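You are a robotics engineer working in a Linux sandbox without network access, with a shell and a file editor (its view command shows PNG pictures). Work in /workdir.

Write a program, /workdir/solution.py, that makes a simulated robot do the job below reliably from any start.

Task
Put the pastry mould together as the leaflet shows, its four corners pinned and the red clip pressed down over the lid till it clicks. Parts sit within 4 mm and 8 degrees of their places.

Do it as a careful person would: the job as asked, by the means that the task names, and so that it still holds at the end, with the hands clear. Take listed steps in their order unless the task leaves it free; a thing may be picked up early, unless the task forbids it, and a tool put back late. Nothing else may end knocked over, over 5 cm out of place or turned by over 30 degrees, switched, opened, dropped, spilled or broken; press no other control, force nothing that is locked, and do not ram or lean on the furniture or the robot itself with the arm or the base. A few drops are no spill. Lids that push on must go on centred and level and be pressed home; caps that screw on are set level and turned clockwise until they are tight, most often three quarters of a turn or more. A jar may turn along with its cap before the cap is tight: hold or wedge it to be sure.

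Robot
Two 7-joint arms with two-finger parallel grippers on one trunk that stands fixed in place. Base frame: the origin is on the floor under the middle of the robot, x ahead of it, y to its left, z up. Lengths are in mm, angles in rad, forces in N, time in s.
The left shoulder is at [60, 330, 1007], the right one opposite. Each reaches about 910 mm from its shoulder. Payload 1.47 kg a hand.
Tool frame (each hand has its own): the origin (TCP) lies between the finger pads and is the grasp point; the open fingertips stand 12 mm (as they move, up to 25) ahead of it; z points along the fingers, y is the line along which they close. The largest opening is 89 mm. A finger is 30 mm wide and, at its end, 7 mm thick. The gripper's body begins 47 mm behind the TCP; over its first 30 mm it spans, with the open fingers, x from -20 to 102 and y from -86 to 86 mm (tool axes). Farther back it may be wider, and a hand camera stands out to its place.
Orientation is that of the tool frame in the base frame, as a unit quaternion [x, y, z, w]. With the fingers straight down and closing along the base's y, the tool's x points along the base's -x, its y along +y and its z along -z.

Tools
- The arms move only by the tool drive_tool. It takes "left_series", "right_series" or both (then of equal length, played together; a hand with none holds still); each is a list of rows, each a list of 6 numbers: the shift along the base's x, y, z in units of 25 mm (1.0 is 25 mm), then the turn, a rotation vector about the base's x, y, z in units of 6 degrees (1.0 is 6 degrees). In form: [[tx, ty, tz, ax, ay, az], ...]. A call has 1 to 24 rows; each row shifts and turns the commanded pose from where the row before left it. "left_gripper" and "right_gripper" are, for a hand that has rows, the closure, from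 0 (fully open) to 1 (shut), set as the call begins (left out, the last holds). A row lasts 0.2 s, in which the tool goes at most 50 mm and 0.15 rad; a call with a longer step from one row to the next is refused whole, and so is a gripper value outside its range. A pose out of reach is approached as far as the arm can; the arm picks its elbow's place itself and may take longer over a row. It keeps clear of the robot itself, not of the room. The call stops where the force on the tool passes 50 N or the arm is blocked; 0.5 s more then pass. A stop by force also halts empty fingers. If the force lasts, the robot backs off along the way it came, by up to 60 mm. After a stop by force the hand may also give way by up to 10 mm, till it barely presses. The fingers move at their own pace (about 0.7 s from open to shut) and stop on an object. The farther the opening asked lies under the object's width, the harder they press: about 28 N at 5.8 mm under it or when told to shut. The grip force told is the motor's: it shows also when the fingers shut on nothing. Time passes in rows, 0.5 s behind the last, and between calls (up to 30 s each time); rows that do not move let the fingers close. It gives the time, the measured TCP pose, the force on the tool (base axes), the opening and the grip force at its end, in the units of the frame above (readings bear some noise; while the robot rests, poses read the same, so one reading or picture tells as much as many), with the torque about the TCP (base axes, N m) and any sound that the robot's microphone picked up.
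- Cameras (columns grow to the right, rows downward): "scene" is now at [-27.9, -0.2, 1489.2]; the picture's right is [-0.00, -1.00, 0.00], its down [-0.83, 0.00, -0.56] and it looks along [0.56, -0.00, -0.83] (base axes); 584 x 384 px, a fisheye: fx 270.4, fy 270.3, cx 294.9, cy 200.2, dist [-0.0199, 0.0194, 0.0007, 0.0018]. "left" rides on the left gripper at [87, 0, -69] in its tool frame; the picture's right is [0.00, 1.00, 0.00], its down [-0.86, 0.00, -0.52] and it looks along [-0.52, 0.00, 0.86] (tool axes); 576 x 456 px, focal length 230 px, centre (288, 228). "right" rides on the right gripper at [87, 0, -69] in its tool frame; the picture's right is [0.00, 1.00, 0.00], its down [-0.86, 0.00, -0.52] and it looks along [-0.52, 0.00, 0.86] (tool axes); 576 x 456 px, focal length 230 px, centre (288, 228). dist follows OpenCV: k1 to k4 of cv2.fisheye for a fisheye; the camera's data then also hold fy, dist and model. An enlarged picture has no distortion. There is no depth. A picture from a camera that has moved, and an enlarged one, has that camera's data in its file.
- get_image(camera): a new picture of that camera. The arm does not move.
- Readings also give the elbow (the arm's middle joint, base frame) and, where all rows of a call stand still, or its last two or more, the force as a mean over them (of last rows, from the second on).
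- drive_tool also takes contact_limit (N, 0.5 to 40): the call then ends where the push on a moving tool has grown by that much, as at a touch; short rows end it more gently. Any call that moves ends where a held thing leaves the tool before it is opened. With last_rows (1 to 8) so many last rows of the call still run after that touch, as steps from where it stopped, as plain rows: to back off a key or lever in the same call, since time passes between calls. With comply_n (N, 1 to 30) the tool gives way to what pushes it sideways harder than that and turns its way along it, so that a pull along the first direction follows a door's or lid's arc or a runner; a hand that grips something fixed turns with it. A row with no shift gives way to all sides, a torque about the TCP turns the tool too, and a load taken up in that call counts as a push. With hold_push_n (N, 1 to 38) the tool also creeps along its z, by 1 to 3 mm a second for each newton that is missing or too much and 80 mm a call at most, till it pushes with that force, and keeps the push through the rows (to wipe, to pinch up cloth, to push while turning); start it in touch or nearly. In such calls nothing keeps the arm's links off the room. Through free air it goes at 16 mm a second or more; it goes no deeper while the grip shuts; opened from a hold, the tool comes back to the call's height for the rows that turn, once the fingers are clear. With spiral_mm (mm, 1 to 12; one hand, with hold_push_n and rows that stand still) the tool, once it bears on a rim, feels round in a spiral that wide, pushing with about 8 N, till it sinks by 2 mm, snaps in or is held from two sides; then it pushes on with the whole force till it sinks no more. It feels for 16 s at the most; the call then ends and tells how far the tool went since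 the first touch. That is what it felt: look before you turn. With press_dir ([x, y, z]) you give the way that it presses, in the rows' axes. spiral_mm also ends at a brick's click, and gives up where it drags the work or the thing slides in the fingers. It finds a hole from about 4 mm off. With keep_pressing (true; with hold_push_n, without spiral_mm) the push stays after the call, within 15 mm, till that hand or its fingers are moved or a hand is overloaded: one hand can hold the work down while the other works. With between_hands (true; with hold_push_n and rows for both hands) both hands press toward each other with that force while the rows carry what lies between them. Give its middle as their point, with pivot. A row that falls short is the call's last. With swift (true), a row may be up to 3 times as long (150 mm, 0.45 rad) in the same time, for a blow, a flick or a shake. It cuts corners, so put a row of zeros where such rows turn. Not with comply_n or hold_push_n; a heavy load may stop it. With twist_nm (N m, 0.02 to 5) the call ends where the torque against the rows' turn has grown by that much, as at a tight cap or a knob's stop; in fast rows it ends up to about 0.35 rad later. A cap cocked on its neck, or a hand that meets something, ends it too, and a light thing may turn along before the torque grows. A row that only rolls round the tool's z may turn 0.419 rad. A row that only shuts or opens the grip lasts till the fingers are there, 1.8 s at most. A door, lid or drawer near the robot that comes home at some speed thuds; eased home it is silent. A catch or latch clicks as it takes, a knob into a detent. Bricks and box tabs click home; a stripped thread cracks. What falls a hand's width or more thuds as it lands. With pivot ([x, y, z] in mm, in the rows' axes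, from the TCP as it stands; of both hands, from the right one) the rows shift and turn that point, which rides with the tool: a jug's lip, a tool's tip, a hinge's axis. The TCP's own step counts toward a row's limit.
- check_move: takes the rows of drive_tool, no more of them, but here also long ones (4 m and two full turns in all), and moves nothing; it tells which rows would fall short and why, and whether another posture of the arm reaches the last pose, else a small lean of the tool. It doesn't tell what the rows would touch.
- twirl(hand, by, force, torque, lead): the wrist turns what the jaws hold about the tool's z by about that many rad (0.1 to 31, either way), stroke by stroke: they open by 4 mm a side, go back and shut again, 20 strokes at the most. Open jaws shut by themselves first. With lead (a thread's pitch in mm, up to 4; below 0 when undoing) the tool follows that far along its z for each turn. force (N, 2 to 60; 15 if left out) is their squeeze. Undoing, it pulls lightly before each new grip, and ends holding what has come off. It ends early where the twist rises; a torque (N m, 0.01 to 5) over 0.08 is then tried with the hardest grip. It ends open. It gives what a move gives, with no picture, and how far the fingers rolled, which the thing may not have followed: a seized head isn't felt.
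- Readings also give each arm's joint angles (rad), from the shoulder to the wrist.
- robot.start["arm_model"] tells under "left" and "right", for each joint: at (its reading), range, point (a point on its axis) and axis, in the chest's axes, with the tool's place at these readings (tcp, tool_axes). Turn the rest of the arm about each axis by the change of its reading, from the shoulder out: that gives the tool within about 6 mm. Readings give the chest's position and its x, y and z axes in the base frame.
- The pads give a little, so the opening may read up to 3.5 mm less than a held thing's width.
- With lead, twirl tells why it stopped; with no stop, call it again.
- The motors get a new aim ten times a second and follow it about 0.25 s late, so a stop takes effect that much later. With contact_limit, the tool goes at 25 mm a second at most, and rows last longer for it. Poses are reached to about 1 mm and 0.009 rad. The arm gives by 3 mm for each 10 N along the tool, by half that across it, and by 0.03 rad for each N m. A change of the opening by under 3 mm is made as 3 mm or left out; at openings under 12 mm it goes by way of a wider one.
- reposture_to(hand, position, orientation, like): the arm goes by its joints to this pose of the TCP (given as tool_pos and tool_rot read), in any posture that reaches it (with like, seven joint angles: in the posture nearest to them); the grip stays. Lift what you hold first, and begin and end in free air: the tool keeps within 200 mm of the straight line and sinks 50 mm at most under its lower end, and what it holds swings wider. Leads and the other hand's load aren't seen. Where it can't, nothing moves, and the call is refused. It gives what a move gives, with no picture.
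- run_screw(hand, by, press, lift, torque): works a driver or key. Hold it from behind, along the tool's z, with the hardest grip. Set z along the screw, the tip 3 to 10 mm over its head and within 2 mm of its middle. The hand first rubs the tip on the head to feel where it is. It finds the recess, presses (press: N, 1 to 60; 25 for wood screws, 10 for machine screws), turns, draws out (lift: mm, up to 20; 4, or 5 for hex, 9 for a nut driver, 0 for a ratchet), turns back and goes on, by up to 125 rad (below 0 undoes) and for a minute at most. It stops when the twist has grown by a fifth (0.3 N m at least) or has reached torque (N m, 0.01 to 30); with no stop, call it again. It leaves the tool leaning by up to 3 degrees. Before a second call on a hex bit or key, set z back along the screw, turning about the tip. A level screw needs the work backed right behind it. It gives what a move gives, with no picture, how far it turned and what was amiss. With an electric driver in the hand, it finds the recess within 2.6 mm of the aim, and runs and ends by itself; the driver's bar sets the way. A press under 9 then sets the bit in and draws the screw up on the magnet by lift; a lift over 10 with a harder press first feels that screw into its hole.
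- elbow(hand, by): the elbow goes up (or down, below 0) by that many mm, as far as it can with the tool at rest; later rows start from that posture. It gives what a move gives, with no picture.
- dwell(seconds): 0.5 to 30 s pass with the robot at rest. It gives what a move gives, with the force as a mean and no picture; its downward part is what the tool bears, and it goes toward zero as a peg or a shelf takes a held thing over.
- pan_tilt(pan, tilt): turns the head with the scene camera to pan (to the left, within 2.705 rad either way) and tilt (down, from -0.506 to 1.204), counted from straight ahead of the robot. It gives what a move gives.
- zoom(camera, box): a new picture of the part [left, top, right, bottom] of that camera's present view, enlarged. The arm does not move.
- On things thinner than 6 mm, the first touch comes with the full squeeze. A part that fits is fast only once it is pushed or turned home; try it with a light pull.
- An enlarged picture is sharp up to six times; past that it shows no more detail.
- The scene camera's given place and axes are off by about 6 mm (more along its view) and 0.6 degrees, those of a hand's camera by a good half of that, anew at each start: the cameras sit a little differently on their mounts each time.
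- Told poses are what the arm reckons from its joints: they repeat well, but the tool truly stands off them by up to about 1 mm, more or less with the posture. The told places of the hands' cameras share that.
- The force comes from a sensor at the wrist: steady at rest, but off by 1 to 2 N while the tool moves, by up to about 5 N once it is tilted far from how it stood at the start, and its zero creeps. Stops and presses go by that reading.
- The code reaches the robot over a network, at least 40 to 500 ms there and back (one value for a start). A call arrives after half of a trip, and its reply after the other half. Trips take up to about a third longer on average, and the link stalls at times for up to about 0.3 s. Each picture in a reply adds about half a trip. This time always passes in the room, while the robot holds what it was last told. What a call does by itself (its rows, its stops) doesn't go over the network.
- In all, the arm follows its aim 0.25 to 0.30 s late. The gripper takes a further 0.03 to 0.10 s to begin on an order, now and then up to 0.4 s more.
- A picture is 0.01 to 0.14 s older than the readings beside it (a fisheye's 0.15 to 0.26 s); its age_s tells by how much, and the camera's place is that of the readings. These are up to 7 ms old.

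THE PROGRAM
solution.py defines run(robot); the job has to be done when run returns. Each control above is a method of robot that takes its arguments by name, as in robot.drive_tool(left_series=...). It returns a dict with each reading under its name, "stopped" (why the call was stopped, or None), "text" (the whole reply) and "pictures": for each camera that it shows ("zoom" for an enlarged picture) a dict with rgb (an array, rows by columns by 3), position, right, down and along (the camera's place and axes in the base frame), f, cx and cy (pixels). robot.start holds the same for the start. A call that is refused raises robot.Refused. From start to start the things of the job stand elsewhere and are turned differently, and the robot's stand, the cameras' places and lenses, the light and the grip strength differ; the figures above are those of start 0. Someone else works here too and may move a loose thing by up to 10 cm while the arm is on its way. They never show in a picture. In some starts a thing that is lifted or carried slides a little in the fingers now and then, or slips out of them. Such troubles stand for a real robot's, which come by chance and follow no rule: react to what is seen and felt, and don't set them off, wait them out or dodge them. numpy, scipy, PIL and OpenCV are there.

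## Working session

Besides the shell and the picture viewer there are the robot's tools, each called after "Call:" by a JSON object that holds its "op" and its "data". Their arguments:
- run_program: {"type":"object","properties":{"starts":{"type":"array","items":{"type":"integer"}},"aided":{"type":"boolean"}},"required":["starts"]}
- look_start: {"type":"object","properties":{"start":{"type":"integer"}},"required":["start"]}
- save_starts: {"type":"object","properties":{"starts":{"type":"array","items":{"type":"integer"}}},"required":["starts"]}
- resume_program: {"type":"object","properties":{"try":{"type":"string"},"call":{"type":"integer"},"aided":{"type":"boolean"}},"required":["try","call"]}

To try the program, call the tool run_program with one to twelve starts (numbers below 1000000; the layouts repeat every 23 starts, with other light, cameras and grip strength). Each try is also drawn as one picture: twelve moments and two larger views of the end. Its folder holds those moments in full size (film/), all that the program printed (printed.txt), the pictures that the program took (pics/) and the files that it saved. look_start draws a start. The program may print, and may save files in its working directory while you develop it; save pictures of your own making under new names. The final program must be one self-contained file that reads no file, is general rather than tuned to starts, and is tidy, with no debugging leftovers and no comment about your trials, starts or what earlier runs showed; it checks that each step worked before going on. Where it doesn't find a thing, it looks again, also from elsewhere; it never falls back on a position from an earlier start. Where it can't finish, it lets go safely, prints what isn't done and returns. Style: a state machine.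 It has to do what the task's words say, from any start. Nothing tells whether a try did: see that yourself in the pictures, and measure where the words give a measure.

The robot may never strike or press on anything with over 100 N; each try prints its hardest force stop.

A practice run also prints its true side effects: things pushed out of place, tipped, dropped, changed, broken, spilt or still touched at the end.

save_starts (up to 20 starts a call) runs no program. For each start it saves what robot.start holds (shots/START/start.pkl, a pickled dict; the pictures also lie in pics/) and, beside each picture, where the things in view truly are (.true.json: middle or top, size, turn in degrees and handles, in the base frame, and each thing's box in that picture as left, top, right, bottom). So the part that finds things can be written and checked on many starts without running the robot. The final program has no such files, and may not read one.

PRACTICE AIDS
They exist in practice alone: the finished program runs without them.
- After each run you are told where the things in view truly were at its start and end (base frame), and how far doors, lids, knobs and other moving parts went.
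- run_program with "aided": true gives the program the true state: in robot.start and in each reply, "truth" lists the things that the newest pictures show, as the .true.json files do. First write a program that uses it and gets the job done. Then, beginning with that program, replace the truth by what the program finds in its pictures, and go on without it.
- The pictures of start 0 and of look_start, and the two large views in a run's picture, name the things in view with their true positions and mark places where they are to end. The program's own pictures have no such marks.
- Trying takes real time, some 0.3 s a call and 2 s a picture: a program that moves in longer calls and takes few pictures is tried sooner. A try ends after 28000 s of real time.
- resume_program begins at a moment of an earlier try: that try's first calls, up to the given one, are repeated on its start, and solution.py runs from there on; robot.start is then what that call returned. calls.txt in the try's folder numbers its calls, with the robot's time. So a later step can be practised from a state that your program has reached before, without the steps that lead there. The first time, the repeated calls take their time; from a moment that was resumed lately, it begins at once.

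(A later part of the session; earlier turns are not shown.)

```bash
cd /workdir && cat dev/src/30_fit.py dev/src/40_search.py
```

```text
# ---------------------------------------------------------------- pictures and fitting

def step_pose(d):
    return pose(d[:3], spin(d[3:]))


def pose_of(picture):
    axes = np.column_stack([picture["right"], picture["down"], picture["along"]])
    return pose(picture["position"], Rotation.from_matrix(axes).as_matrix())


def ramp(value, none, full):
    return np.clip((value - none) / (full - none), 0, 1)


class Mount:
    """How a camera truly sits, against where it is said to sit."""

    def __init__(self, spread_mm, spread_degrees):
        self.error = np.zeros(6)
        self.spread = np.repeat([spread_mm, spread_degrees * DEG], 3)
        self.wood = None

    def balance(self, views, table):
        """Take the worktop's colour in these pictures as this camera's reference."""
        grid = np.stack(np.meshgrid(np.arange(350, 850, 10), np.arange(-450, 650, 10), table), -1)
        tones = []
        for view in views:
            pixels = view.project(grid.reshape(-1, 3))[0]
            tones.append(view.sample(view.tone, pixels[None])[0][view.inside(pixels)])
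        tones = np.concatenate(tones)
        warm = tones[(tones[:, 1] > 0.03) & (tones[:, 2] < -0.12)]
        self.wood = np.median(warm[warm[:, 0] > np.percentile(warm[:, 0], 80) - 0.5], 0)


class View:
    """A picture without distortion, with the hands as they stood when it was taken."""

    def __init__(self, picture, mount, hands):
        self.rgb, self.mount, self.hands = picture["rgb"], mount, hands
        self.f, self.middle = picture["f"], np.array([picture["cx"], picture["cy"]])
        self.told = pose_of(picture)
        self.error = np.zeros(6)
        self.cover = bulk_of(hands)
        light = np.log(self.rgb.astype(np.float32) + 25)
        light = cv2.GaussianBlur(light, (0, 0), 0.9)
        self.slopes = [cv2.Sobel(light, cv2.CV_32F, *d, scale=1 / 8) for d in ((1, 0), (0, 1))]

    @property
    def T(self):
        return self.told @ step_pose(self.mount.error + self.error)

    def tone(self):
        """Brightness, redness and blueness on a logarithmic scale."""
        light = np.log(cv2.GaussianBlur(self.rgb, (0, 0), 1).astype(np.float32) + 10)
        return light @ np.float32([[1 / 3, 1, 0], [1 / 3, -1, -1], [1 / 3, 0, 1]])

    def grain(self):
        """For each pixel, the squared slope as a vector at twice the slope's angle."""
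        gx, gy = self.slopes
        return np.dstack([(gx * gx - gy * gy).sum(2), 2 * (gx * gy).sum(2)])

    def colours(self):
        """How well each pixel goes with each of COLOURS, from 0 to 255."""
        bright, red, blue = np.moveaxis(self.tone - self.mount.wood, 2, 0)
        grey = ramp(blue, 0.04, 0.14) * ramp(red, -0.4, -0.3) * ramp(red, 0.25, 0.12)
        maps = [ramp(np.abs(red), 0.2, 0.12) * ramp(np.abs(blue), 0.22, 0.14) * ramp(bright, -0.9, -0.6),
                ramp(red, -0.22, -0.33), ramp(red, 0.3, 0.5), ramp(blue, -0.12, -0.3),
                grey * ramp(bright, -0.25, -0.65), grey * ramp(bright, -0.9, -0.6),
                grey * ramp(bright, -0.8, -0.45)]
        return (255 * np.array(maps)).astype(np.uint8)

    def project(self, points):
        q = apply(inv(self.T), points)
        return self.middle + self.f * q[..., :2] / np.maximum(q[..., 2:], 1), q

    def inside(self, pixels, border=3):
        return ((pixels > border) & (pixels < np.array(self.rgb.shape[1::-1]) - 1 - border)).all(-1)

    def sample(self, image, pixels):
        return cv2.remap(image, pixels.astype(np.float32), None, cv2.INTER_LINEAR,
                         borderMode=cv2.BORDER_REPLICATE)

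    def shows(self, thing):
        pixel, q = self.project(thing.centre)
        return q[2] > 10 and self.inside(pixel, -self.f * thing.shape.radius / q[2])

    def visible(self, thing, others):
        """The thing's edges in its own frame, less those that are out of sight."""
        eye = self.T[:3, 3]
        edges = thing.shape.outline(apply(inv(thing.T), eye))
        edges = edges.only(self.inside(self.project(apply(thing.T, edges.points))[0]))
        world = apply(thing.T, edges.points)
        return edges.only(~(self.cover.hides(world, eye, 0.8) | others.hides(world, eye)))

    def match(self, T, edges, reach):
        """Look across each edge point, as far as reach (mm), for the picture's own edge."""
        world = apply(T, edges.points)
        pixels, q = self.project(world)
        along, outward = (self.project(world + 0.1 * way @ T[:3, :3].T)[0] - pixels
                          for way in (edges.tangents, edges.outward))
        scale = self.f / np.maximum(q[:, 2], 20)
        weight = edges.weight * np.minimum(1, np.linalg.norm(along, axis=1) * 10 / scale)
        along = unit(along)
        normal = along[:, ::-1] * (-1, 1)
        normal *= np.where((normal * outward).sum(1, keepdims=True) < 0, -1, 1)
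        span = max(2.0, reach * np.median(scale))
        stride = max(0.5, span / 24)
        offsets = np.arange(-math.ceil(span / stride), math.ceil(span / stride) + 1) * stride
        probes = pixels[:, None] + offsets[:, None] * normal[:, None]
        gx, gy = (self.sample(slope, probes) for slope in self.slopes)
        across = np.linalg.norm(gx * normal[:, :1, None] + gy * normal[:, 1:, None], axis=2)
        beside = np.linalg.norm(gx * along[:, :1, None] + gy * along[:, 1:, None], axis=2)
        edge = across[:, 1:-1]
        peak = (edge >= across[:, :-2]) & (edge > across[:, 2:]) & (edge > 1.7 * beside[:, 1:-1])
        firm = peak * edge ** 2 / (edge ** 2 + 0.035 ** 2)
        for colour in set(edges.inner) - {-1}:
            rows = edges.inner == colour
            inner, outer = (self.sample(self.colours[colour], probes[rows, 1:-1] + k * normal[rows, None])
                            for k in (-2.5, 3))
            firm[rows] *= 0.15 + 0.85 * ramp(inner.astype(int) - outer, 0, 100)
        best = (firm * edge ** 0.3 * np.exp(-1.5 * (offsets[1:-1] / span) ** 2)).argmax(1)
        rows = np.arange(len(best))
        before, at, after = (across[rows, best + k] for k in range(3))
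        shift = 0.5 * (before - after) / np.minimum(before - 2 * at + after, -1e-6)
        offset = offsets[best + 1] + stride * np.clip(shift, -0.5, 0.5)
        slope = np.column_stack([normal, -(normal * q[:, :2]).sum(1) / q[:, 2]]) * scale[:, None]
        return dict(offset=offset, firm=firm[rows, best], weight=weight, span=span, scale=scale,
                    slope=slope, q=q, world=world)


def cover_for(thing, others):
    """The other things that stand near enough to hide a part of this one."""
    return bulk_of([other for other in others if other is not thing
                    and np.linalg.norm(other.centre - thing.centre)
                    < other.shape.radius + thing.shape.radius + 60])


LOOSE = np.repeat([20.0, 20 * DEG], 3)
WOBBLE = np.repeat([0.5, 0.08 * DEG], 3)


def fit(views, things, reaches, spreads=None, others=(), calibrate=False, wobble=False):
    """Move the things till their edges lie on those of the pictures.

    spreads gives for each thing how far it may be off (base axes, about its centre; a 6x6
    root of the covariance, six deviations, or None for a thing that stays). With calibrate
    the cameras' mounts are fitted too, with wobble each picture's own small error.
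    """
    spreads = [LOOSE] * len(things) if spreads is None else spreads
    free = [(thing, s) for thing, s in zip(things, spreads) if s is not None]
    free += [(mount, mount.spread) for mount in {view.mount for view in views} if calibrate]
    free += [(view, WOBBLE) for view in views if wobble]
    slot = {id(item): slice(6 * k, 6 * k + 6) for k, (item, _) in enumerate(free)}
    prior, moved = np.zeros((6 * len(free),) * 2), np.zeros(6 * len(free))
    for item, s in free:
        root = np.linalg.inv(np.diag(s) if np.ndim(s) == 1 else s)
        prior[slot[id(item)], slot[id(item)]] = root.T @ root
        moved[slot[id(item)]] = getattr(item, "error", 0)
    pairs = []
    for count, reach in enumerate(reaches):
        if count % 3 == 0:
            pairs = []
            for thing in things:
                cover = cover_for(thing, (*things, *others))
                pairs += [(thing, view, view.visible(thing, cover)) for view in views
                          if view.shows(thing)]
            pairs = [pair for pair in pairs if len(pair[2].points) > 5]
        if not pairs:
            return
        blocks = []
        for thing, view, edges in pairs:
            m = view.match(thing.T, edges, reach)
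            J = np.zeros((len(m["q"]), len(moved)))
            push = m["slope"] @ view.T[:3, :3].T
            if id(thing) in slot:
                J[:, slot[id(thing)]] = np.hstack([push, np.cross(m["world"] - thing.centre, push)])
            for item in (view, view.mount):
                if id(item) in slot:
                    J[:, slot[id(item)]] = -np.hstack([m["slope"], np.cross(m["q"], m["slope"])])
            noise = np.hypot(0.7, 0.3 * m["scale"]) * 2.5
            blocks.append((J, m["offset"], m["weight"] * m["firm"] / noise ** 2,
                           np.full(len(J), max(0.8, m["span"] / 3))))
        J, offset, weight, width = (np.concatenate(column) for column in zip(*blocks))
        d = np.zeros(len(moved))
        for widen in (2.5, 1.5, 1, 1):
            w = weight / (1 + ((offset - J @ d) / (width * widen)) ** 2) ** 2
            d = np.linalg.solve((J.T * w) @ J + prior, (J.T * w) @ offset - prior @ moved)
        moved += d
        for item, _ in free:
            part = d[slot[id(item)]]
            if isinstance(item, Thing):
                item.T = pose(item.centre) @ step_pose(part) @ pose(-item.centre) @ item.T
            else:
                item.error = item.error + part


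def grid(pivot, axis, degrees, xs=(0,), ys=(0,), zs=(0,)):
    """Moves in the base frame: turns about the pivot's axis and shifts along its axes."""
    turns = np.array([turn(axis, a) for a in degrees])
    moves = np.repeat(turns[:, None], len(xs) * len(ys) * len(zs), 1)
    moves[..., :3, 3] = list(itertools.product(xs, ys, zs))
    return pivot @ moves.reshape(-1, 4, 4) @ inv(pivot)


def scan(views, thing, moves, others, count=3):
    """Of the poses that the moves lead to, a few distinct ones whose edges the pictures show best."""
    cover, score = cover_for(thing, others), np.zeros(len(moves))
    for view in (view for view in views if view.shows(thing)):
        edges = view.visible(thing, cover)
        if len(edges.points) > 5:
            edges = edges.only(np.linspace(0, len(edges.points) - 1, 120).astype(int))
            ends = [apply(thing.T, edges.points + k * edges.tangents) for k in (0, 0.1)]
            here, there = (view.project(end @ moves[:, :3, :3].transpose(0, 2, 1) + moves[:, None, :3, 3])[0]
                           for end in ends)
            u, v = np.moveaxis(unit(there - here), 2, 0)
            a, b = np.moveaxis(view.sample(view.grain, here), 2, 0)
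            power = np.hypot(a, b) + 0.04 ** 2
            score += ramp((a * (v * v - u * u) - b * 2 * u * v) / power, 0.3, 1) @ edges.weight
    corners = apply(thing.T, thing.shape.centre + thing.shape.half * [[1, 1, 1], [-1, -1, -1], [1, -1, -1]])
    corners = corners @ moves[:, :3, :3].transpose(0, 2, 1) + moves[:, None, :3, 3]
    found = []
    for _ in range(count):
        best = score.argmax()
        found.append(moves[best] @ thing.T)
        score[np.linalg.norm(corners - corners[best], axis=2).max(1) < 2.5] = -1
    return found


def agreement(views, thing, others=(), slack=0.8):
    """The share of the thing's visible edges that the pictures show, and how much is visible."""
    cover = cover_for(thing, others)
    found = total = 0.0
    for view in (view for view in views if view.shows(thing)):
        edges = view.visible(thing, cover)
        if len(edges.points) > 5:
            m = view.match(thing.T, edges, 2 * slack)
            near = np.exp(-0.5 * (m["offset"] / np.maximum(0.8, slack * m["scale"])) ** 2)
            found += (m["weight"] * m["firm"] * near).sum()
            total += m["weight"].sum()
    return found / (total + 5), total


def colouring(views, thing, others=()):
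    """The mean share, over the thing's colours, of its visible faces that look as they should."""
    cover = cover_for(thing, others)
    found, total = np.zeros((2, len(COLOURS)))
    for view in (view for view in views if view.shows(thing)):
        eye = view.T[:3, 3]
        points, paint = thing.shape.patches(apply(inv(thing.T), eye), thing.T[2, :3])
        world = apply(thing.T, points)
        pixels = view.project(world)[0]
        keep = view.inside(pixels) & ~view.cover.hides(world, eye, 0.8) & ~cover.hides(world, eye)
        columns, rows = np.rint(pixels[keep]).astype(int).T
        np.add.at(found, paint[keep], view.colours[paint[keep], rows, columns] / 255)
        np.add.at(total, paint[keep], 1)
    weight = np.minimum(total, 10)
    return (weight @ (found / np.maximum(total, 1)) + 0.5) / (weight.sum() + 1)


# ---------------------------------------------------------------- searching the worktop

CELL, LEVEL, BINS, RIM = 2.5, 4.0, 12, 88
BASES = (SOLE, WALL_BOARD, LID_BOARD)


def evidence(view, table):
    """Pictures of how firmly an edge of each level direction, or each colour, shows near a pixel."""
    power = np.hypot(view.grain[..., 0], view.grain[..., 1])
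    angle = 0.5 * np.arctan2(view.grain[..., 1], view.grain[..., 0])
    nx, ny = np.cos(angle), np.sin(angle)
    v, u = np.indices(angle.shape, np.float32)
    ridge = np.ones(angle.shape, bool)
    for side in (-1, 1):
        ridge &= power >= view.sample(power, np.dstack([u + side * nx, v + side * ny]))
    T = view.T
    slant = -(nx * (u - view.middle[0]) + ny * (v - view.middle[1])) / view.f
    normal = np.dstack([nx, ny, slant]) @ T[:3, :3].T
    heading = np.arctan2(normal[..., 0], -normal[..., 1]) / math.pi * BINS
    firm = ridge * power / (power + 0.04 ** 2)
    scale = view.f * max(-T[2, 2], 0.5) / (T[2, 3] - table - 30)
    disc = cv2.getStructuringElement(cv2.MORPH_ELLIPSE, (2 * round(2.2 * scale) + 1,) * 2)
    maps = []
    for b in range(BINS):
        off = np.abs((heading - b + BINS / 2) % BINS - BINS / 2)
        near = cv2.dilate((255 * firm * ramp(off, 1.5, 0.7)).astype(np.uint8), disc)
        clutter = cv2.blur(near, (round(24 * scale),) * 2)
        maps.append(cv2.subtract(near, clutter // 3 * 2))
    maps += [cv2.dilate(colour, disc) for colour in view.colours]
    clear = np.full(angle.shape, 255, np.uint8)
    for hand in view.hands:
        for solid in hand.shape.solids:
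            pixels, q = view.project(apply(hand.T, solid.skin(100)))
            if q[:, 2].min() > 5:
                cv2.fillConvexPoly(clear, cv2.convexHull(pixels.astype(np.int32)), 0)
    clear = cv2.erode(clear, disc)
    maps = np.dstack(maps + [clear]) & clear[..., None]
    return [np.ascontiguousarray(maps[..., k:k + 4]) for k in range(0, maps.shape[2], 4)]


class Relief:
    """What several pictures agree on, over a piece of the worktop, level by level."""

    def __init__(self, views, table, low, high):
        self.views, self.table, self.low = views, table, np.array(low, float)
        self.size = np.ceil((np.array(high) - low) / CELL).astype(int)
        self.maps = [evidence(view, table) for view in views]
        self.levels = {}

    def level(self, k):
        if k not in self.levels:
            nx, ny = self.size + 2 * RIM
            total = np.zeros((5, nx, ny, 4), np.uint16)
            for view, maps in zip(self.views, self.maps):
                into = inv(view.T)
                corner = apply(into, (*(self.low - RIM * CELL), self.table + k * LEVEL))
                lens = np.array([[view.f, 0, view.middle[0]], [0, view.f, view.middle[1]], [0, 0, 1]])
                H = lens @ np.column_stack([into[:3, 1] * CELL, into[:3, 0] * CELL, corner])
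                for part, image in zip(total, maps):
                    part += cv2.warpPerspective(image, H, (ny, nx),
                                                flags=cv2.WARP_INVERSE_MAP | cv2.INTER_NEAREST)
            total = np.moveaxis(total, 3, 1).reshape(20, nx, ny)
            self.levels[k] = (total[:-1] * (255 / (total[-1] + np.float32(90)))).astype(np.uint8)
        return self.levels[k]

    def search(self, shape, rest, count):
        """The likeliest poses of the shape when it rests so, each with a score from 0 to 1."""
        points, headings, paints = features(shape, rest)
        levels = [self.level(k) for k in np.rint(points[:, 2] / LEVEL).astype(int)]
        span = (shape.symmetry or 1) if abs(rest[2, 2]) > 0.99 else 360
        reach = np.hypot(points[:, 0], points[:, 1]).max()
        yaws = np.linspace(0, span, math.ceil(span / min(15, 4.5 / reach / DEG)), False)
        nx, ny = self.size
        best, best_yaw = np.zeros((nx, ny), np.uint16), np.zeros((nx, ny), np.float32)
        for yaw in yaws:
            cells = np.rint(apply(turn(Z, yaw), points)[:, :2] / CELL).astype(int) + RIM
            channels = np.where(paints < 0, np.rint((headings + yaw) / 180 * BINS) % BINS, BINS + paints)
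            score = np.zeros((nx, ny), np.uint16)
            for level, channel, (i, j) in zip(levels, channels.astype(int), cells):
                score += level[channel, i:i + nx, j:j + ny]
            best_yaw[score > best] = yaw
            np.maximum(best, score, out=best)
        found, clear = [], round((120 if shape in BASES else min(22, 0.8 * reach)) / CELL)
        for _ in range(count):
            i, j = np.unravel_index(best.argmax(), best.shape)
            place = pose((*(self.low + CELL * np.array([i, j])), self.table))
            found.append((best[i, j] / 255 / len(points), place @ turn(Z, best_yaw[i, j]) @ rest))
            best[max(i - clear, 0):i + clear + 1, max(j - clear, 0):j + clear + 1] = 0
        return found


def features(shape, rest):
    """Level edges and coloured faces of a resting shape that show from above."""
    edges, faces = [], []
    for eye in ((0, 0, 400), (150, 0, 400), (-150, 0, 400), (0, 150, 400), (0, -150, 400)):
        seen = shape.outline(apply(inv(rest), eye))
        points, tangents, weight = seen.points, seen.tangents @ rest[:3, :3].T, seen.weight
        edges.append(np.column_stack([apply(rest, points), np.arctan2(tangents[:, 1], tangents[:, 0]) / DEG,
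                                      -np.ones(len(points)), weight * (np.abs(tangents[:, 2]) < 0.35)]))
        points, paints = shape.patches(apply(inv(rest), eye), rest[2, :3])
        faces.append(np.column_stack([apply(rest, points), np.zeros(len(points)), paints,
                                      1 / np.bincount(paints, minlength=1)[paints]]))
    rows = []
    for part, count in ((np.concatenate(edges), 90), (np.concatenate(faces), 30)):
        steps = np.cumsum(part[:, 5])
        rows.append(part[np.searchsorted(steps, (np.arange(count) + 0.5) / count * steps[-1])])
    rows = np.concatenate(rows)
    return rows[:, :3], rows[:, 3], rows[:, 4]


def resting(shape, degrees, height=0):
    """The shape tipped by so much, its middle over the origin and its lowest point at that height."""
    T = turn(Y if shape is CLIP else X, degrees) @ pose(-shape.centre)
    return shifted(T, Z * (height - apply(T, shape.skin)[:, 2].min()))


TIPS = {LONG: (0, 92, -90), SHORT: (0, 93, -86), CHIMNEY: (0, 40, 86, 180), PIN: (0, 87),
        LID: (0, 157), CLIP: (0, 90)}


def rests(shape):
    """The ways in which the shape may rest on the worktop or on a board."""
    if shape not in TIPS:
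        return [np.eye(4)]
    return [resting(shape, tip, height) for tip in TIPS[shape] for height in (0, BOARD_HEIGHT)]


def squared(thing, rest, table):
    """The thing's pose, with the slope and the height that the rest gives it."""
    shape, up, now = thing.shape, rest[2, :3], thing.T[2, :3]
    if not shape.symmetry:
        up = np.array([*(math.hypot(*up[:2]) * unit(now[:2])), up[2]])
    elif shape.symmetry == 180 and up[:2] @ now[:2] < 0:
        up = up * (-1, -1, 1)
    axis = np.cross(up, now)
    rot = thing.T[:3, :3] @ spin(unit(axis) * math.atan2(np.linalg.norm(axis), up @ now))
    return pose((*thing.centre[:2], table + apply(rest, shape.centre)[2]), rot) @ pose(-shape.centre)


def twins(shape, T):
    """The pose, and the one that looks much like it."""
    return [T, T @ turn(Z, 180)] if shape in (LONG, SHORT, LID_BOARD) else [T]


SETTLE = (5, 4, 3, 2.5, 2, 1.5)
RESTING = np.array([8, 8, 4, 6 * DEG, 6 * DEG, 8 * DEG])
SQUARE = np.array([4, 4, 0.15, 0.15 * DEG, 0.15 * DEG, 4 * DEG])
FLAT = np.array([15, 15, 0.05, 0.01 * DEG, 0.01 * DEG, 10 * DEG])


def merit(views, thing, others=()):
    """How well the pictures bear the thing out, from 0 to 1."""
    share, amount = agreement(views, thing, others)
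    return share * (0.35 + 0.65 * colouring(views, thing, others)) * min(1, amount / 40)


def enough(shape):
    return 0.24 if shape is PIN else 0.3


def best_fit(views, shape, guesses, others, spread=None):
    """Each guess fitted to the pictures, as (merit, thing), the best first."""
    spread = (FLAT if shape in BASES else RESTING) if spread is None else spread
    tried = []
    for T in guesses:
        thing = Thing(shape, T)
        fit(views, [thing], SETTLE, [spread], others)
        tried.append((merit(views, thing, others), thing))
    return sorted(tried, key=lambda entry: -entry[0])


def refit(views, thing, moves, others, spread):
    """Fit the thing where it is thought to be, or after one of the moves if that is clearly better."""
    worth, fitted = best_fit(views, thing.shape, [thing.T], others, spread)[0]
    rival, moved = best_fit(views, thing.shape, scan(views, thing, moves, others), others, spread)[0]
    thing.T = moved.T if rival > worth + 0.035 else fitted.T
    return max(worth, rival)


def settle(views, thing, others, table):
    """A thing that seems to rest nearly flat is taken to rest flat, unless the pictures gainsay it."""
    def distance(T):
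        return abs(apply(T, thing.shape.centre)[2] - thing.centre[2]) / 5 + apart(T, thing.T)[1] / 10

    T = min((squared(thing, rest, table) for rest in rests(thing.shape)), key=distance)
    if thing.shape in TIPS and distance(T) < 1.3:
        worth, flat = best_fit(views, thing.shape, [T], others, SQUARE)[0]
        if worth > (0.6 if thing.shape is PIN else 0.82) * merit(views, thing, others):
            thing.T = flat.T


def clashes(thing, others, table):
    """Whether the thing would stick in the worktop or take up another thing's room."""
    skin = thing.skin
    if skin[:, 2].min() < table - 6:
        return True
    for other in others:
        gap = np.linalg.norm(other.centre - thing.centre)
        if gap < other.shape.radius + thing.shape.radius:
            distance = bulk_of([other], 1).distance(skin)
            if other.shape in BASES:
                if (distance < -2.5).mean() > 0.1 or distance.min() < -5:
                    return True
            elif (distance < 4).mean() > 0.3 or gap < 10:
                return True
    return False


def find(relief, shape, count, known, hints=()):
    """Up to count things of this shape that the pictures bear out, the best first."""
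    guesses = sorted((guess for rest in rests(shape) for guess in relief.search(shape, rest, count + 3)),
                     key=lambda guess: -guess[0])
    guesses = [T for _, T in guesses if not clashes(Thing(shape, T), known, relief.table)]
    guesses = [twin for T in [*hints, *guesses[:5 * count + 3]] for twin in twins(shape, T)]
    found = []
    for worth, thing in best_fit(relief.views, shape, guesses, known):
        if len(found) < count and worth > enough(shape) and not clashes(thing, known + found, relief.table):
            settle(relief.views, thing, known, relief.table)
            found.append(thing)
    return found


def find_leaflet(relief):
    """The leaflet stands at the back with its face to the robot."""
    T = relief.search(LEAFLET, np.eye(4), 1)[0][1]
    return Thing(LEAFLET, T if T[0, 1] > 0 else T @ turn(Z, 180))


class Worktop:
    """A map of the worktop."""

    def __init__(self, relief):
        level = relief.level(0)[BINS:, RIM:-RIM, RIM:-RIM]
        wood = ndimage.binary_opening(level[COLOURS.index("wood")] > 110, iterations=4)
        top = ndimage.binary_closing(np.pad(wood | (level[COLOURS.index("green")] > 128), 12), iterations=12)
        self.low = relief.low - 12 * CELL
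        self.inside = ndimage.distance_transform_edt(ndimage.binary_fill_holes(top)) * CELL

    def lookup(self, chart, points):
        cells = (np.asarray(points)[..., :2] - self.low) / CELL
        return ndimage.map_coordinates(chart, np.moveaxis(cells, -1, 0), order=0)

    def inset(self, points):
        """How far the points lie inside the worktop's edges."""
        return self.lookup(self.inside, points)

    def clearance(self, points, things):
        """How far the points lie from the ground that the things cover."""
        free = np.ones(self.inside.shape, np.uint8)
        for thing in things:
            cells = (thing.skin[:, 1::-1] - self.low[::-1]) / CELL
            cv2.fillConvexPoly(free, cv2.convexHull(np.rint(cells).astype(np.int32)), 0)
        return self.lookup(cv2.distanceTransform(free, cv2.DIST_L2, 5) * CELL, points)
```

```bash
cd /workdir && cat dev/src/50_robot.py dev/src/60_plan.py
```

```text
# ---------------------------------------------------------------- the robot

HOVER, LIFT, RELEASE = 70, 45, 11


class Trouble(Exception):
    """Things are not as they were thought to be."""


def between(A, B, count):
    """Poses along the straight way from A to B, B included."""
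    twist = rotvec(B[:3, :3] @ A[:3, :3].T)
    return [pose(A[:3, 3] + u * (B[:3, 3] - A[:3, 3]), spin(u * twist) @ A[:3, :3])
            for u in np.arange(1, count + 1) / count]


def backed(T, by):
    """The tool pose, drawn back along its fingers."""
    return T @ pose((0, 0, -by))


class Rig:
    """The robot, and what it knows of the things on the worktop."""

    def __init__(self, robot):
        self.robot, self.readings = robot, dict(robot.start)
        self.left, self.right = self.arms = Arm(self, "left", 1), Arm(self, "right", -1)
        self.head, self.lens = Mount(6, 0.6), robot.start["pictures"]["scene"]
        self.table, self.things = WORKTOP, [Thing(UNSEEN, pose((0, 0, WORKTOP)))]

    def call(self, control, **arguments):
        try:
            reply = getattr(self.robot, control)(**arguments)
        except self.robot.Refused as refusal:
            raise Trouble(f"{control} was refused: {refusal}") from refusal
        self.readings.update(reply)
        for arm in self.arms:
            if arm.held:
                arm.held.T = arm.T @ arm.hold
        return reply

    def other(self, arm):
        return self.right if arm is self.left else self.left

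    def face_worktop(self):
        self.call("pan_tilt", pan=0, tilt=0.9)
        self.lens = self.call("get_image", camera="scene")["pictures"]["scene"]

    def zoom(self, camera, mount, middle, half, size):
        half = np.minimum(half, np.array(size) / 2)
        middle = np.clip(middle, half, size - half)
        box_ = [float(v) for v in (*(middle - half), *(middle + half))]
        picture = self.call("zoom", camera=camera, box=box_)["pictures"]["zoom"]
        return View(picture, mount, [piece for arm in self.arms for piece in arm.body()])

    def glance(self, point, half=150):
        """An enlarged picture from the head, of what lies within half of the point."""
        lens = self.lens
        q = apply(inv(pose_of(lens)), point)
        angle = math.atan2(math.hypot(q[0], q[1]), q[2])
        bent = angle * np.polyval([*lens["dist"][::-1], 1], angle ** 2)
        middle = np.array([lens["cx"], lens["cy"]]) + lens["f"] * bent * unit(q[:2])
        size = lens["rgb"].shape[1::-1]
        half = max(lens["f"] * half / np.linalg.norm(q), size[0] / 12)
        return self.zoom("scene", self.head, middle, np.array([half, half]), size)

    def leeway(self, tool, gap, things):
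        """How much room the hand would have to spare among the things and over the worktop."""
        hand = hand_shape(round(gap))
        points = apply(tool, hand.skin)
        return (np.minimum(distances(points, things), points[:, 2] - self.table) - hand.margin).min()


class Arm:
    """One arm with its hand and camera. hold is the pose of the held thing in the tool frame."""

    def __init__(self, rig, side, sign):
        self.rig, self.side, self.sign = rig, side, sign
        start = rig.robot.start
        chest = pose(start["chest position"], np.array(start["chest axes"]).T)
        self.chain = Chain(start["arm_model"][side], chest)
        self.lens, self.mount = start["pictures"][side], Mount(3.5, 0.35)
        self.camera = inv(self.T) @ pose_of(self.lens)
        self.aim = self.T
        self.held = self.hold = self.width = None
        self.home = downward((250, sign * 640, 1050), 180 + sign * 20)

    def read(self, name):
        return self.rig.readings[f"{self.side}_{name}"]

    @property
    def T(self):
        return pose(self.read("tool_pos"), Rotation.from_quat(self.read("tool_rot")).as_matrix())

    @property
    def q(self):
        return np.array(self.read("joint angles"))

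    @property
    def gap(self):
        return self.read("finger_gap")

    def limbs(self, q):
        joints = self.chain.forward(q[None])[1][0]
        return [Thing(shape, frame(joints[a], (0.3, 1, 0.2), joints[b] - joints[a]))
                for shape, a, b in ((FOREARM, 3, 5), (UPPER_ARM, 1, 3))]

    def body(self):
        return [Thing(hand_shape(round(self.gap)), self.T)] + self.limbs(self.q)

    def look(self, point, half):
        """An enlarged picture from the hand, of what lies within half of the point."""
        lens, q = self.lens, apply(inv(self.T @ self.camera), point)
        size, scale = np.array(lens["rgb"].shape[1::-1]), lens["f"] / max(q[2], 20)
        middle = np.array([lens["cx"], lens["cy"]]) + scale * q[:2]
        return self.rig.zoom(self.side, self.mount, middle,
                             size * np.clip(scale * half / size[1], 1 / 12, 1 / 2), size)

    def move(self, control, goal, **arguments):
        """Make one moving call. True if a touch ended it."""
        stopped = self.rig.call(control, **arguments)["stopped"]
        off, turned = apart(goal, self.T)
        loaded = np.linalg.norm(self.read("ft_force")) > 3
        self.aim = goal if not stopped and (loaded or off < 1.3 and turned < 0.6) else self.T
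        if self.held and self.gap < self.width - max(1.3, 0.2 * self.width):
            name, self.held = self.held.shape.name, None
            raise Trouble(f"the {name} slipped out of the {self.side} hand")
        if stopped and "as much as was asked" not in stopped:
            raise Trouble(f"the {self.side} arm was stopped: {stopped}")
        return bool(stopped)

    def rows(self, goal, count, **options):
        """Go to the goal in so many equal rows. True if a touch ended them."""
        row = np.concatenate([(goal[:3, 3] - self.aim[:3, 3]) / 25,
                              rotvec(goal[:3, :3] @ self.aim[:3, :3].T) / (6 * DEG)]) / count
        return self.move("drive_tool", goal, **{f"{self.side}_series": [row.tolist()] * count}, **options)

    def drive(self, goal, step=40.0, limit=None):
        """Go straight to the goal, or till the push has grown by limit. True after such a touch."""
        options = {"contact_limit": limit} if limit else {}
        for _ in range(2):
            off, turned = apart(goal, self.aim)
            count = max(1, math.ceil(max(off / step, turned / min(7, 1.5 * step))))
            way = between(self.aim, goal, count)
            for first in range(0, count, 24):
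                if self.rows(way[first:first + 24][-1], len(way[first:first + 24]), **options):
                    return True
            if apart(goal, self.T)[0] < 5:
                return False
        raise Trouble(f"the {self.side} arm does not get to where it should")

    def trim(self, goal, point):
        """Take up what the point, which rides with the tool, is left beside its place at the goal."""
        for _ in range(2):
            error = (apply(goal, point) - apply(self.T, point)) * (1, 1, 0)
            if np.linalg.norm(error) > 0.45:
                self.aim = shifted(goal, -error)
                self.rows(goal, 1)

    def feel(self, goal, slow=8.0, limit=5.0):
        """Go to the goal, the last stretch slowly. True if a touch came first."""
        way = goal[:3, 3] - self.aim[:3, 3]
        if np.linalg.norm(way) > slow + 3 and self.drive(shifted(goal, -slow * unit(way)), 5, limit):
            return True
        return self.drive(goal, 1.5, limit)

    def push_down(self, force):
        """Press down with this force for a moment. True if that made something click."""
        self.rows(self.aim, 8, hold_push_n=force, press_dir=[0, 0, -1])
        self.aim = self.T
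        return "click" in self.rig.readings["text"]

    def open(self, gap):
        self.held = None
        if abs(gap - self.gap) > 1.5:
            closure = float(np.clip(1 - gap / FULL_GAP, 0, 1))
            self.rows(self.aim, 2, **{f"{self.side}_gripper": closure})

    def seize(self, thing, grip):
        """Shut on the thing; a wrong opening means that it is not what was caught."""
        self.open(0)
        if not max(1.3, grip.width - 4.5) < self.gap < grip.width + 2.5:
            self.open(self.gap + RELEASE)
            raise Trouble(f"the {self.side} hand did not close rightly on the {thing.shape.name}")
        self.held, self.hold, self.width = thing, inv(grip.T), self.gap
        thing.T = self.T @ self.hold

    def draw_back(self):
        options = [backed(self.aim, HOVER), shifted(self.aim, HOVER * Z), backed(self.aim, 30)]
        for T, room in zip(options, self.chain.postures(options)[1]):
            if room >= 0:
                self.drive(T, 12)
                return

    def let_go(self):
        self.open(self.width + RELEASE)
        self.draw_back()

    def obstacles(self):
        return [thing for thing in self.rig.things if thing is not self.held] + self.rig.other(self).body()

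    def extent(self):
        """Points on the hand and its load, in the tool frame, and their margins."""
        hand = hand_shape(round(self.gap))
        load = apply(self.hold, self.held.shape.skin[::3]) if self.held else np.zeros((0, 3))
        return np.concatenate([hand.skin, load]), np.concatenate([hand.margin, np.zeros(len(load))])

    def leeway(self, tools, floor=0):
        """The least room to spare, for the hand and its load, at each of the tool poses."""
        things, (skin, margin) = self.obstacles(), self.extent()
        ways = (apply(tool, skin) for tool in tools)
        return np.array([(np.minimum(distances(points, things), points[:, 2] - self.rig.table - floor)
                          - margin).min() for points in ways])

    def straight_is_clear(self, A, B):
        """Whether the straight way is in reach and nowhere much tighter than at its ends."""
        off, turned = apart(A, B)
        way = [A] + between(A, B, math.ceil(max(off / 20, turned / 8, 1)))
        q, room = self.chain.postures(way)
        if room[1:].min() < 0 or np.abs(np.diff(q, axis=0)).max() > 0.6:
            return False
        spare = self.leeway(way)
        return spare.min() >= min(spare[0], spare[-1], 12) - 1

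    def overhead(self, tool, height):
        """A pose over this one, drawn in if need be, with hand and load that high over the worktop."""
        rise = max(0, self.rig.table + height - apply(tool, self.extent()[0])[:, 2].min())
        inward = unit((self.chain.shoulder - tool[:3, 3]) * (1, 1, 0))
        options = [shifted(tool, rise * (Z + k * inward)) for k in (0, 0.25, 0.5, 0.8, -0.3)]
        q, room = self.chain.postures(options)
        return next(((T, posture) for T, posture, r in zip(options, q, room) if r > 0.01), (None, None))

    def swing(self, goal, q):
        self.move("reposture_to", goal, hand=self.side, position=goal[:3, 3].tolist(), like=q.tolist(),
                  orientation=Rotation.from_matrix(goal[:3, :3]).as_quat().tolist())
        if apart(goal, self.T)[0] > 8:
            raise Trouble(f"the {self.side} arm does not get to where it should")

    def swing_is_clear(self, start, end):
        count = math.ceil(np.abs(end - start).max() / 0.1) + 2
        spare = self.leeway(self.chain.forward(np.linspace(start, end, count))[0], 70)
        return spare.min() >= max(8, min(spare[0], spare[-1], 28) - 3)

    def travel(self, goal):
        """Go to the goal: straight if that is near and clear, else over the top of everything."""
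        off, turned = apart(self.aim, goal)
        if off < 130 and turned < 30 and self.straight_is_clear(self.aim, goal):
            self.drive(goal)
            return
        middle = downward((380, self.sign * 300, self.rig.table + 340), 180)
        for detour, height in itertools.product(([], [middle]), (105, 150, 190, 240, 300)):
            (up, first), (over, last) = self.overhead(self.aim, height), self.overhead(goal, height)
            if up is None or over is None:
                continue
            postures = [first, *(self.chain.postures([T])[0][0] for T in detour), last]
            if (all(self.swing_is_clear(a, b) for a, b in zip(postures, postures[1:]))
                    and self.straight_is_clear(self.aim, up) and self.straight_is_clear(over, goal)):
                if apart(up, self.aim)[0] > 1:
                    self.drive(up)
                for T, q in zip([*detour, over], postures[1:]):
                    self.swing(T, q)
                if apart(over, goal)[0] > 0.01:
                    self.drive(goal)
                return
        raise Trouble(f"the {self.side} arm finds no clear way")

    def park(self):
        if apart(self.T, self.home)[0] > 30:
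            self.travel(self.home)

    def viewpoint(self, point, distance, yaw, slant):
        """A tool pose from which the camera sees the point, toward yaw and slant degrees off plumb."""
        inward = unit((self.chain.shoulder - point) * (1, 1, 0))
        options = []
        for pull, swerve in itertools.product((0, 0.2, 0.4, 0.6), (0, 25, -25, 50, -50)):
            heading = turn(Z, yaw + swerve)
            way = unit(apply(heading, (math.sin(slant * DEG), 0, -math.cos(slant * DEG))) - pull * inward)
            tool = frame((0, 0, 0), heading[:3, 1], way) @ turn(Y, 13)
            options.append(shifted(tool, point - distance * way - apply(tool, self.camera[:3, 3])))
        room = self.chain.postures(options)[1]
        return next((T for T, r in zip(options, room) if r > 0.08 and self.leeway([T])[0] > 20), None)

    def inspect(self, point, half, yaws, distance=260, slant=20):
        """Pictures of the point from each of these sides that the arm can get to."""
        views = []
        for yaw in yaws:
            tool = self.viewpoint(np.array(point, float), distance, yaw, slant)
            if tool is not None:
                self.travel(tool)
                views.append(self.look(point, half))
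        return views


# ---------------------------------------------------------------- grips and plans

class Grip:
    """A way to hold a part.

    T is the tool's pose in the part's frame once it holds. pick is the pose in which it shuts:
    with a skew, the part turns into line as the fingers close. With feel, the fingertips find
    their depth by touch.
    """

    def __init__(self, tip, closing, approach, width, cost, skew=0, feel=False, spare=(22, 12, 7)):
        at_tip = frame(tip, closing, approach)
        self.T = backed(at_tip, tip_ahead(width))
        pivot = 0 if feel else 10
        self.pick = backed(backed(at_tip, pivot) @ turn(X, skew), tip_ahead(width) - pivot)
        self.width, self.skew, self.feel = width, skew, feel
        self.cost = cost + (abs(skew) / 10) ** 1.3 * 1.5
        self.gaps = [min(width + more, FULL_GAP) for more in spare]


def pinches(corner, closing, down, width, tilts=(0,), skews=(0,), cost=0.0, **options):
    """Grips along down, tilted about the closing line so that no fingertip passes the corner."""
    closing, down = np.array(closing, float), np.array(down, float)
    return [Grip(np.array(corner) - down * 15 * abs(math.sin(tilt * DEG)), sign * closing,
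                 spin(closing * tilt * DEG) @ down, width, cost + abs(tilt) / 15, skew, **options)
            for tilt in tilts for skew in skews for sign in (-1, 1)]


def round_grips(width, rows):
    """Grips on a round part: tilt from its axis, then height and depth of a pad's leading corner."""
    grips = []
    for tilt, height, depth in rows:
        approach = spin(-Y * tilt * DEG) @ -Z
        tip = np.array([depth, 0, height]) - 15 * unit(np.cross(approach, Y)) * np.sign(90 - tilt)
        grips += [Grip(tip, sign * Y, approach, width, tilt / 12, spare=(20, 12, 7)) for sign in (-1, 1)]
    return grips


def wall_grips(offsets):
    grips = []
    for x in offsets:
        grips += pinches((x, 0, 45), Y, -Z, 3, (0, 15, -15, 30, -30), (0, 10, -10, 20, -20), abs(x) / 30)
        for side in (-1, 1):
            grips += pinches((x, side * 2.2, 1.5), Z, -side * Y, 3, skews=(0, 10, -10, 18, -18, 26, -26),
                             cost=4 + abs(x) / 20, feel=True, spare=(12,))
    return grips


GRIPS = {
    SOLE: [grip for x in (0, 15, -15) for grip in
           pinches((x, 0, 7.5), Y, -Z, 53, (0, 7, -7), cost=abs(x) / 8, feel=True, spare=(13,))],
    LONG: wall_grips((0, 25, -25, 50, -50)),
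    SHORT: wall_grips((0, 8, -8)) + [
        grip for side in (-1, 1) for depth in (3.5, 2) for grip in
        pinches((0, -side * depth, 22), X, -side * Y, 66, (0, 15, -15, 30, -30), cost=5 - depth / 2,
                spare=(16, 10))],
    PIN: round_grips(11, [(0, 62, 15), (15, 67, 12), (45, 72, 4.3)])
    + pinches((-2.2, 0, 27), Y, -X, 4, cost=5, feel=True, spare=(16, 10)),
    LID: pinches((0, 0, 11), Y, -Z, 10.8, (0, 12, -12, 24, -24))
    + pinches((0, 0, 10.5), X, -Z, 63.4, (0, 12, -12, 22, -22), cost=1, spare=(16, 10))
    + pinches((0, 0, 10), Y, Z, 74, cost=4, spare=(14,)),
    CLIP: pinches((0, 0, 92), Y, -Z, 27.6, (0, 12, -12))
    + pinches((0, 0, 92), X, -Z, 14, (0, 12, -12), cost=2)
    + [grip for side in (-1, 1) for end in (-1, 1) for grip in
       pinches((side * 4, end * 51, 35), Y, side * X, 3, (0, 20, -20), cost=4)],
    CHIMNEY: round_grips(26.5, [(0, 18, 15), (18, 26, 12), (42, 35.5, 10.5), (50, 38, 10.5),
                                (135, 14, 10.5)]),
}


def symmetries(shape):
    return [turn(Z, a) for a in range(0, 360, shape.symmetry or 20)]


def strain(arm, tools):
    """What each row of tool poses costs the arm; infinite where it cannot pass through them."""
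    tools = np.array(tools)
    q, room = arm.chain.postures(tools.reshape(-1, 4, 4))
    q, room = q.reshape(*tools.shape[:2], 7), room.reshape(tools.shape[:2]).min(1)
    smooth = np.abs(q - q[:, :1]).max((1, 2)) < 1.0
    return np.where((room > 0.025) & smooth, 8 * np.maximum(0, 0.3 - room), np.inf)


def lean_of(tool):
    return 180 - tilt_of(tool)


class Pick:
    """How an arm is to take a part that lies as T says."""

    def __init__(self, arm, grip, symmetry, cost):
        self.arm, self.grip, self.symmetry, self.cost = arm, grip, symmetry, cost
        self.gap = grip.gaps[0]

    def tool(self, part):
        return part.T @ self.symmetry @ self.grip.pick


class Planner:
    """Finds grips, places and meetings that are in reach and clear of everything."""

    def __init__(self, rig):
        self.rig = rig

    def fits(self, tool, gap, part, things, spare, depths=(0, 12, 30, HOVER)):
        """Whether the open hand can come in along its fingers to this pose at the part."""
        firm = [thing for thing in things if thing.shape in BASES or thing is part]
        loose = [thing for thing in things if thing not in firm]
        hand = hand_shape(round(gap))
        for depth in depths:
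            points = apply(backed(tool, depth), hand.skin)
            if ((distances(points, loose) - hand.margin).min() < spare
                    or self.rig.leeway(backed(tool, depth), gap, firm) < 0):
                return False
        return True

    def opening(self, pick, part, spare):
        """The widest of the grip's openings with which the part can be taken, or None."""
        grip, tool, things = pick.grip, pick.tool(part), self.rig.things
        others = [thing for thing in things if thing is not part]
        if self.rig.leeway(tool, grip.width, others) < 0:
            return None
        if grip.skew:
            points = apply(tool @ inv(grip.T), part.shape.skin)
            bases = [thing for thing in others if thing.shape in BASES]
            if min(distances(points, bases).min(), points[:, 2].min() - self.rig.table) < -3:
                return None
        if grip.feel:
            tool = backed(tool, 3.5)
        return next((gap for gap in grip.gaps if self.fits(tool, gap, part, things, spare)), None)

    def picks(self, part):
        """The ways in which an arm can reach the part, the cheapest first."""
        picks = [Pick(arm, grip, symmetry, grip.cost) for arm in self.rig.arms
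                 for grip in GRIPS[part.shape] for symmetry in symmetries(part.shape)
                 if np.linalg.norm(part.centre - arm.chain.shoulder) < 920]
        picks = [pick for pick in picks if lean_of(pick.tool(part)) < 53]
        for arm in self.rig.arms:
            own = [pick for pick in picks if pick.arm is arm]
            tools = [pick.tool(part) for pick in own]
            rows = [(T, backed(T, HOVER), shifted(T, LIFT * Z)) for T in tools]
            for pick, tool, cost in zip(own, tools, strain(arm, rows) if own else ()):
                pick.cost += cost + lean_of(tool) / 30 + 0.4 * abs(tool[0, 0])
        return sorted((pick for pick in picks if pick.cost < np.inf), key=lambda pick: pick.cost)

    def place(self, arm, part, hold, width, goals, rise=60):
        """The cheapest (cost, pose) among the goals at which the arm can set the part down, or None."""
        poses = [goal @ symmetry for goal in goals for symmetry in symmetries(part.shape)]
        tools = [T @ inv(hold) for T in poses]
        keep = [k for k, tool in enumerate(tools) if lean_of(tool) < 53]
        if not keep:
            return None
        costs = strain(arm, [(tools[k], shifted(tools[k], rise * Z), backed(tools[k], HOVER)) for k in keep])
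        costs += [lean_of(tools[k]) / 15 + abs(tools[k][0, 0]) + max(0, -tools[k][0, 0]) for k in keep]
        others = [thing for thing in self.rig.things if thing is not part]
        for spare in (3, 0.5):
            for index in np.argsort(costs)[:np.isfinite(costs).sum()][:40]:
                tool = tools[keep[index]]
                if (self.rig.leeway(tool, width, others) > -0.5
                        and self.fits(tool, min(width + RELEASE, FULL_GAP), None, others, spare, (0, 15))):
                    return costs[index], poses[keep[index]]
        return None

    def meeting(self, giver, part, hold, width, goals):
        """Where the part can pass to the other hand for its goal: (giver's tool pose, taker's grip)."""
        taker, options = self.rig.other(giver), []
        if part.shape in (SOLE, CHIMNEY):
            return None
        giving = [Thing(hand_shape(round(width + RELEASE)), inv(hold))]
        leaving = [Thing(giving[0].shape, backed(inv(hold), 25))]
        for grip in sorted(GRIPS[part.shape], key=lambda grip: grip.cost):
            if grip.skew or grip.feel or len(options) >= 4:
                continue
            hand = hand_shape(round(grip.gaps[0]))
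            apart_by = min(distances(apply(backed(grip.T, depth), hand.skin), giving + leaving).min()
                           for depth in (0, 25, 50))
            if apart_by > 9 and self.place(taker, part, inv(grip.T), grip.width, goals):
                options.append((grip, grip.cost + 3 * max(0, 1 - apart_by / 35)))
        trials = []
        for (grip, cost), yaw, tip, y in itertools.product(options, range(0, 360, 30), (0, 20, -20),
                                                           (0, 90, -90)):
            one, two = inv(hold)[:3, 2], grip.T[:3, 2]
            down = unit(one + two + 0.1 * np.cross(one, grip.T[:3, 1]))
            T = downward((430, y, self.rig.table + 250), yaw) @ turn(X, tip) @ inv(
                frame(part.shape.centre, one - two, down))
            if giver.sign * (T[:3, :3] @ (two - one))[1] > 0.3 * np.linalg.norm(two - one):
                trials.append((T @ inv(hold), T @ grip.T, grip, cost + abs(tip) / 20 + abs(y) / 200))
        if not trials:
            return None
        costs = (strain(giver, [(T, backed(T, HOVER)) for T, _, _, _ in trials])
                 + strain(taker, [(T, backed(T, HOVER)) for _, T, _, _ in trials])
                 + [cost for _, _, _, cost in trials])
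        others = [thing for thing in self.rig.things if thing is not part]
        for index in np.argsort(costs)[:np.isfinite(costs).sum()]:
            give, take, grip, _ = trials[index]
            limbs = [arm.limbs(arm.chain.postures([T])[0][0]) for arm, T in ((giver, give), (taker, take))]
            points = np.concatenate([limb.skin for limb in limbs[0]])
            if (distances(points, limbs[1], 80).min() > 60
                    and min(self.rig.leeway(T, FULL_GAP, others) for T in (give, take)) > 25):
                return give, grip
        return None

    def pick(self, part, onward):
        """The cheapest way to take the part after which onward(pick) gives a cost, or None."""
        picks, known, best = self.picks(part), {}, None
        for spare, penalty in ((4, 0), (1.2, 3)):
            for pick in picks:
                if best and pick.cost + penalty >= best[0] - 0.5:
                    break
                key = (pick.arm.side, pick.grip.T.tobytes())
                if known.get(key, 0) is None:
                    continue
                gap = self.opening(pick, part, spare)
                if gap is None:
                    continue
                if key not in known:
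                    known[key] = onward(pick)
                if known[key] is not None:
                    cost = pick.cost + penalty + known[key] + (pick.grip.gaps[0] - gap) / 8
                    if not best or cost < best[0]:
                        best = cost, pick, gap
        if not best:
            return None
        best[1].gap = best[2]
        return best[1]
```

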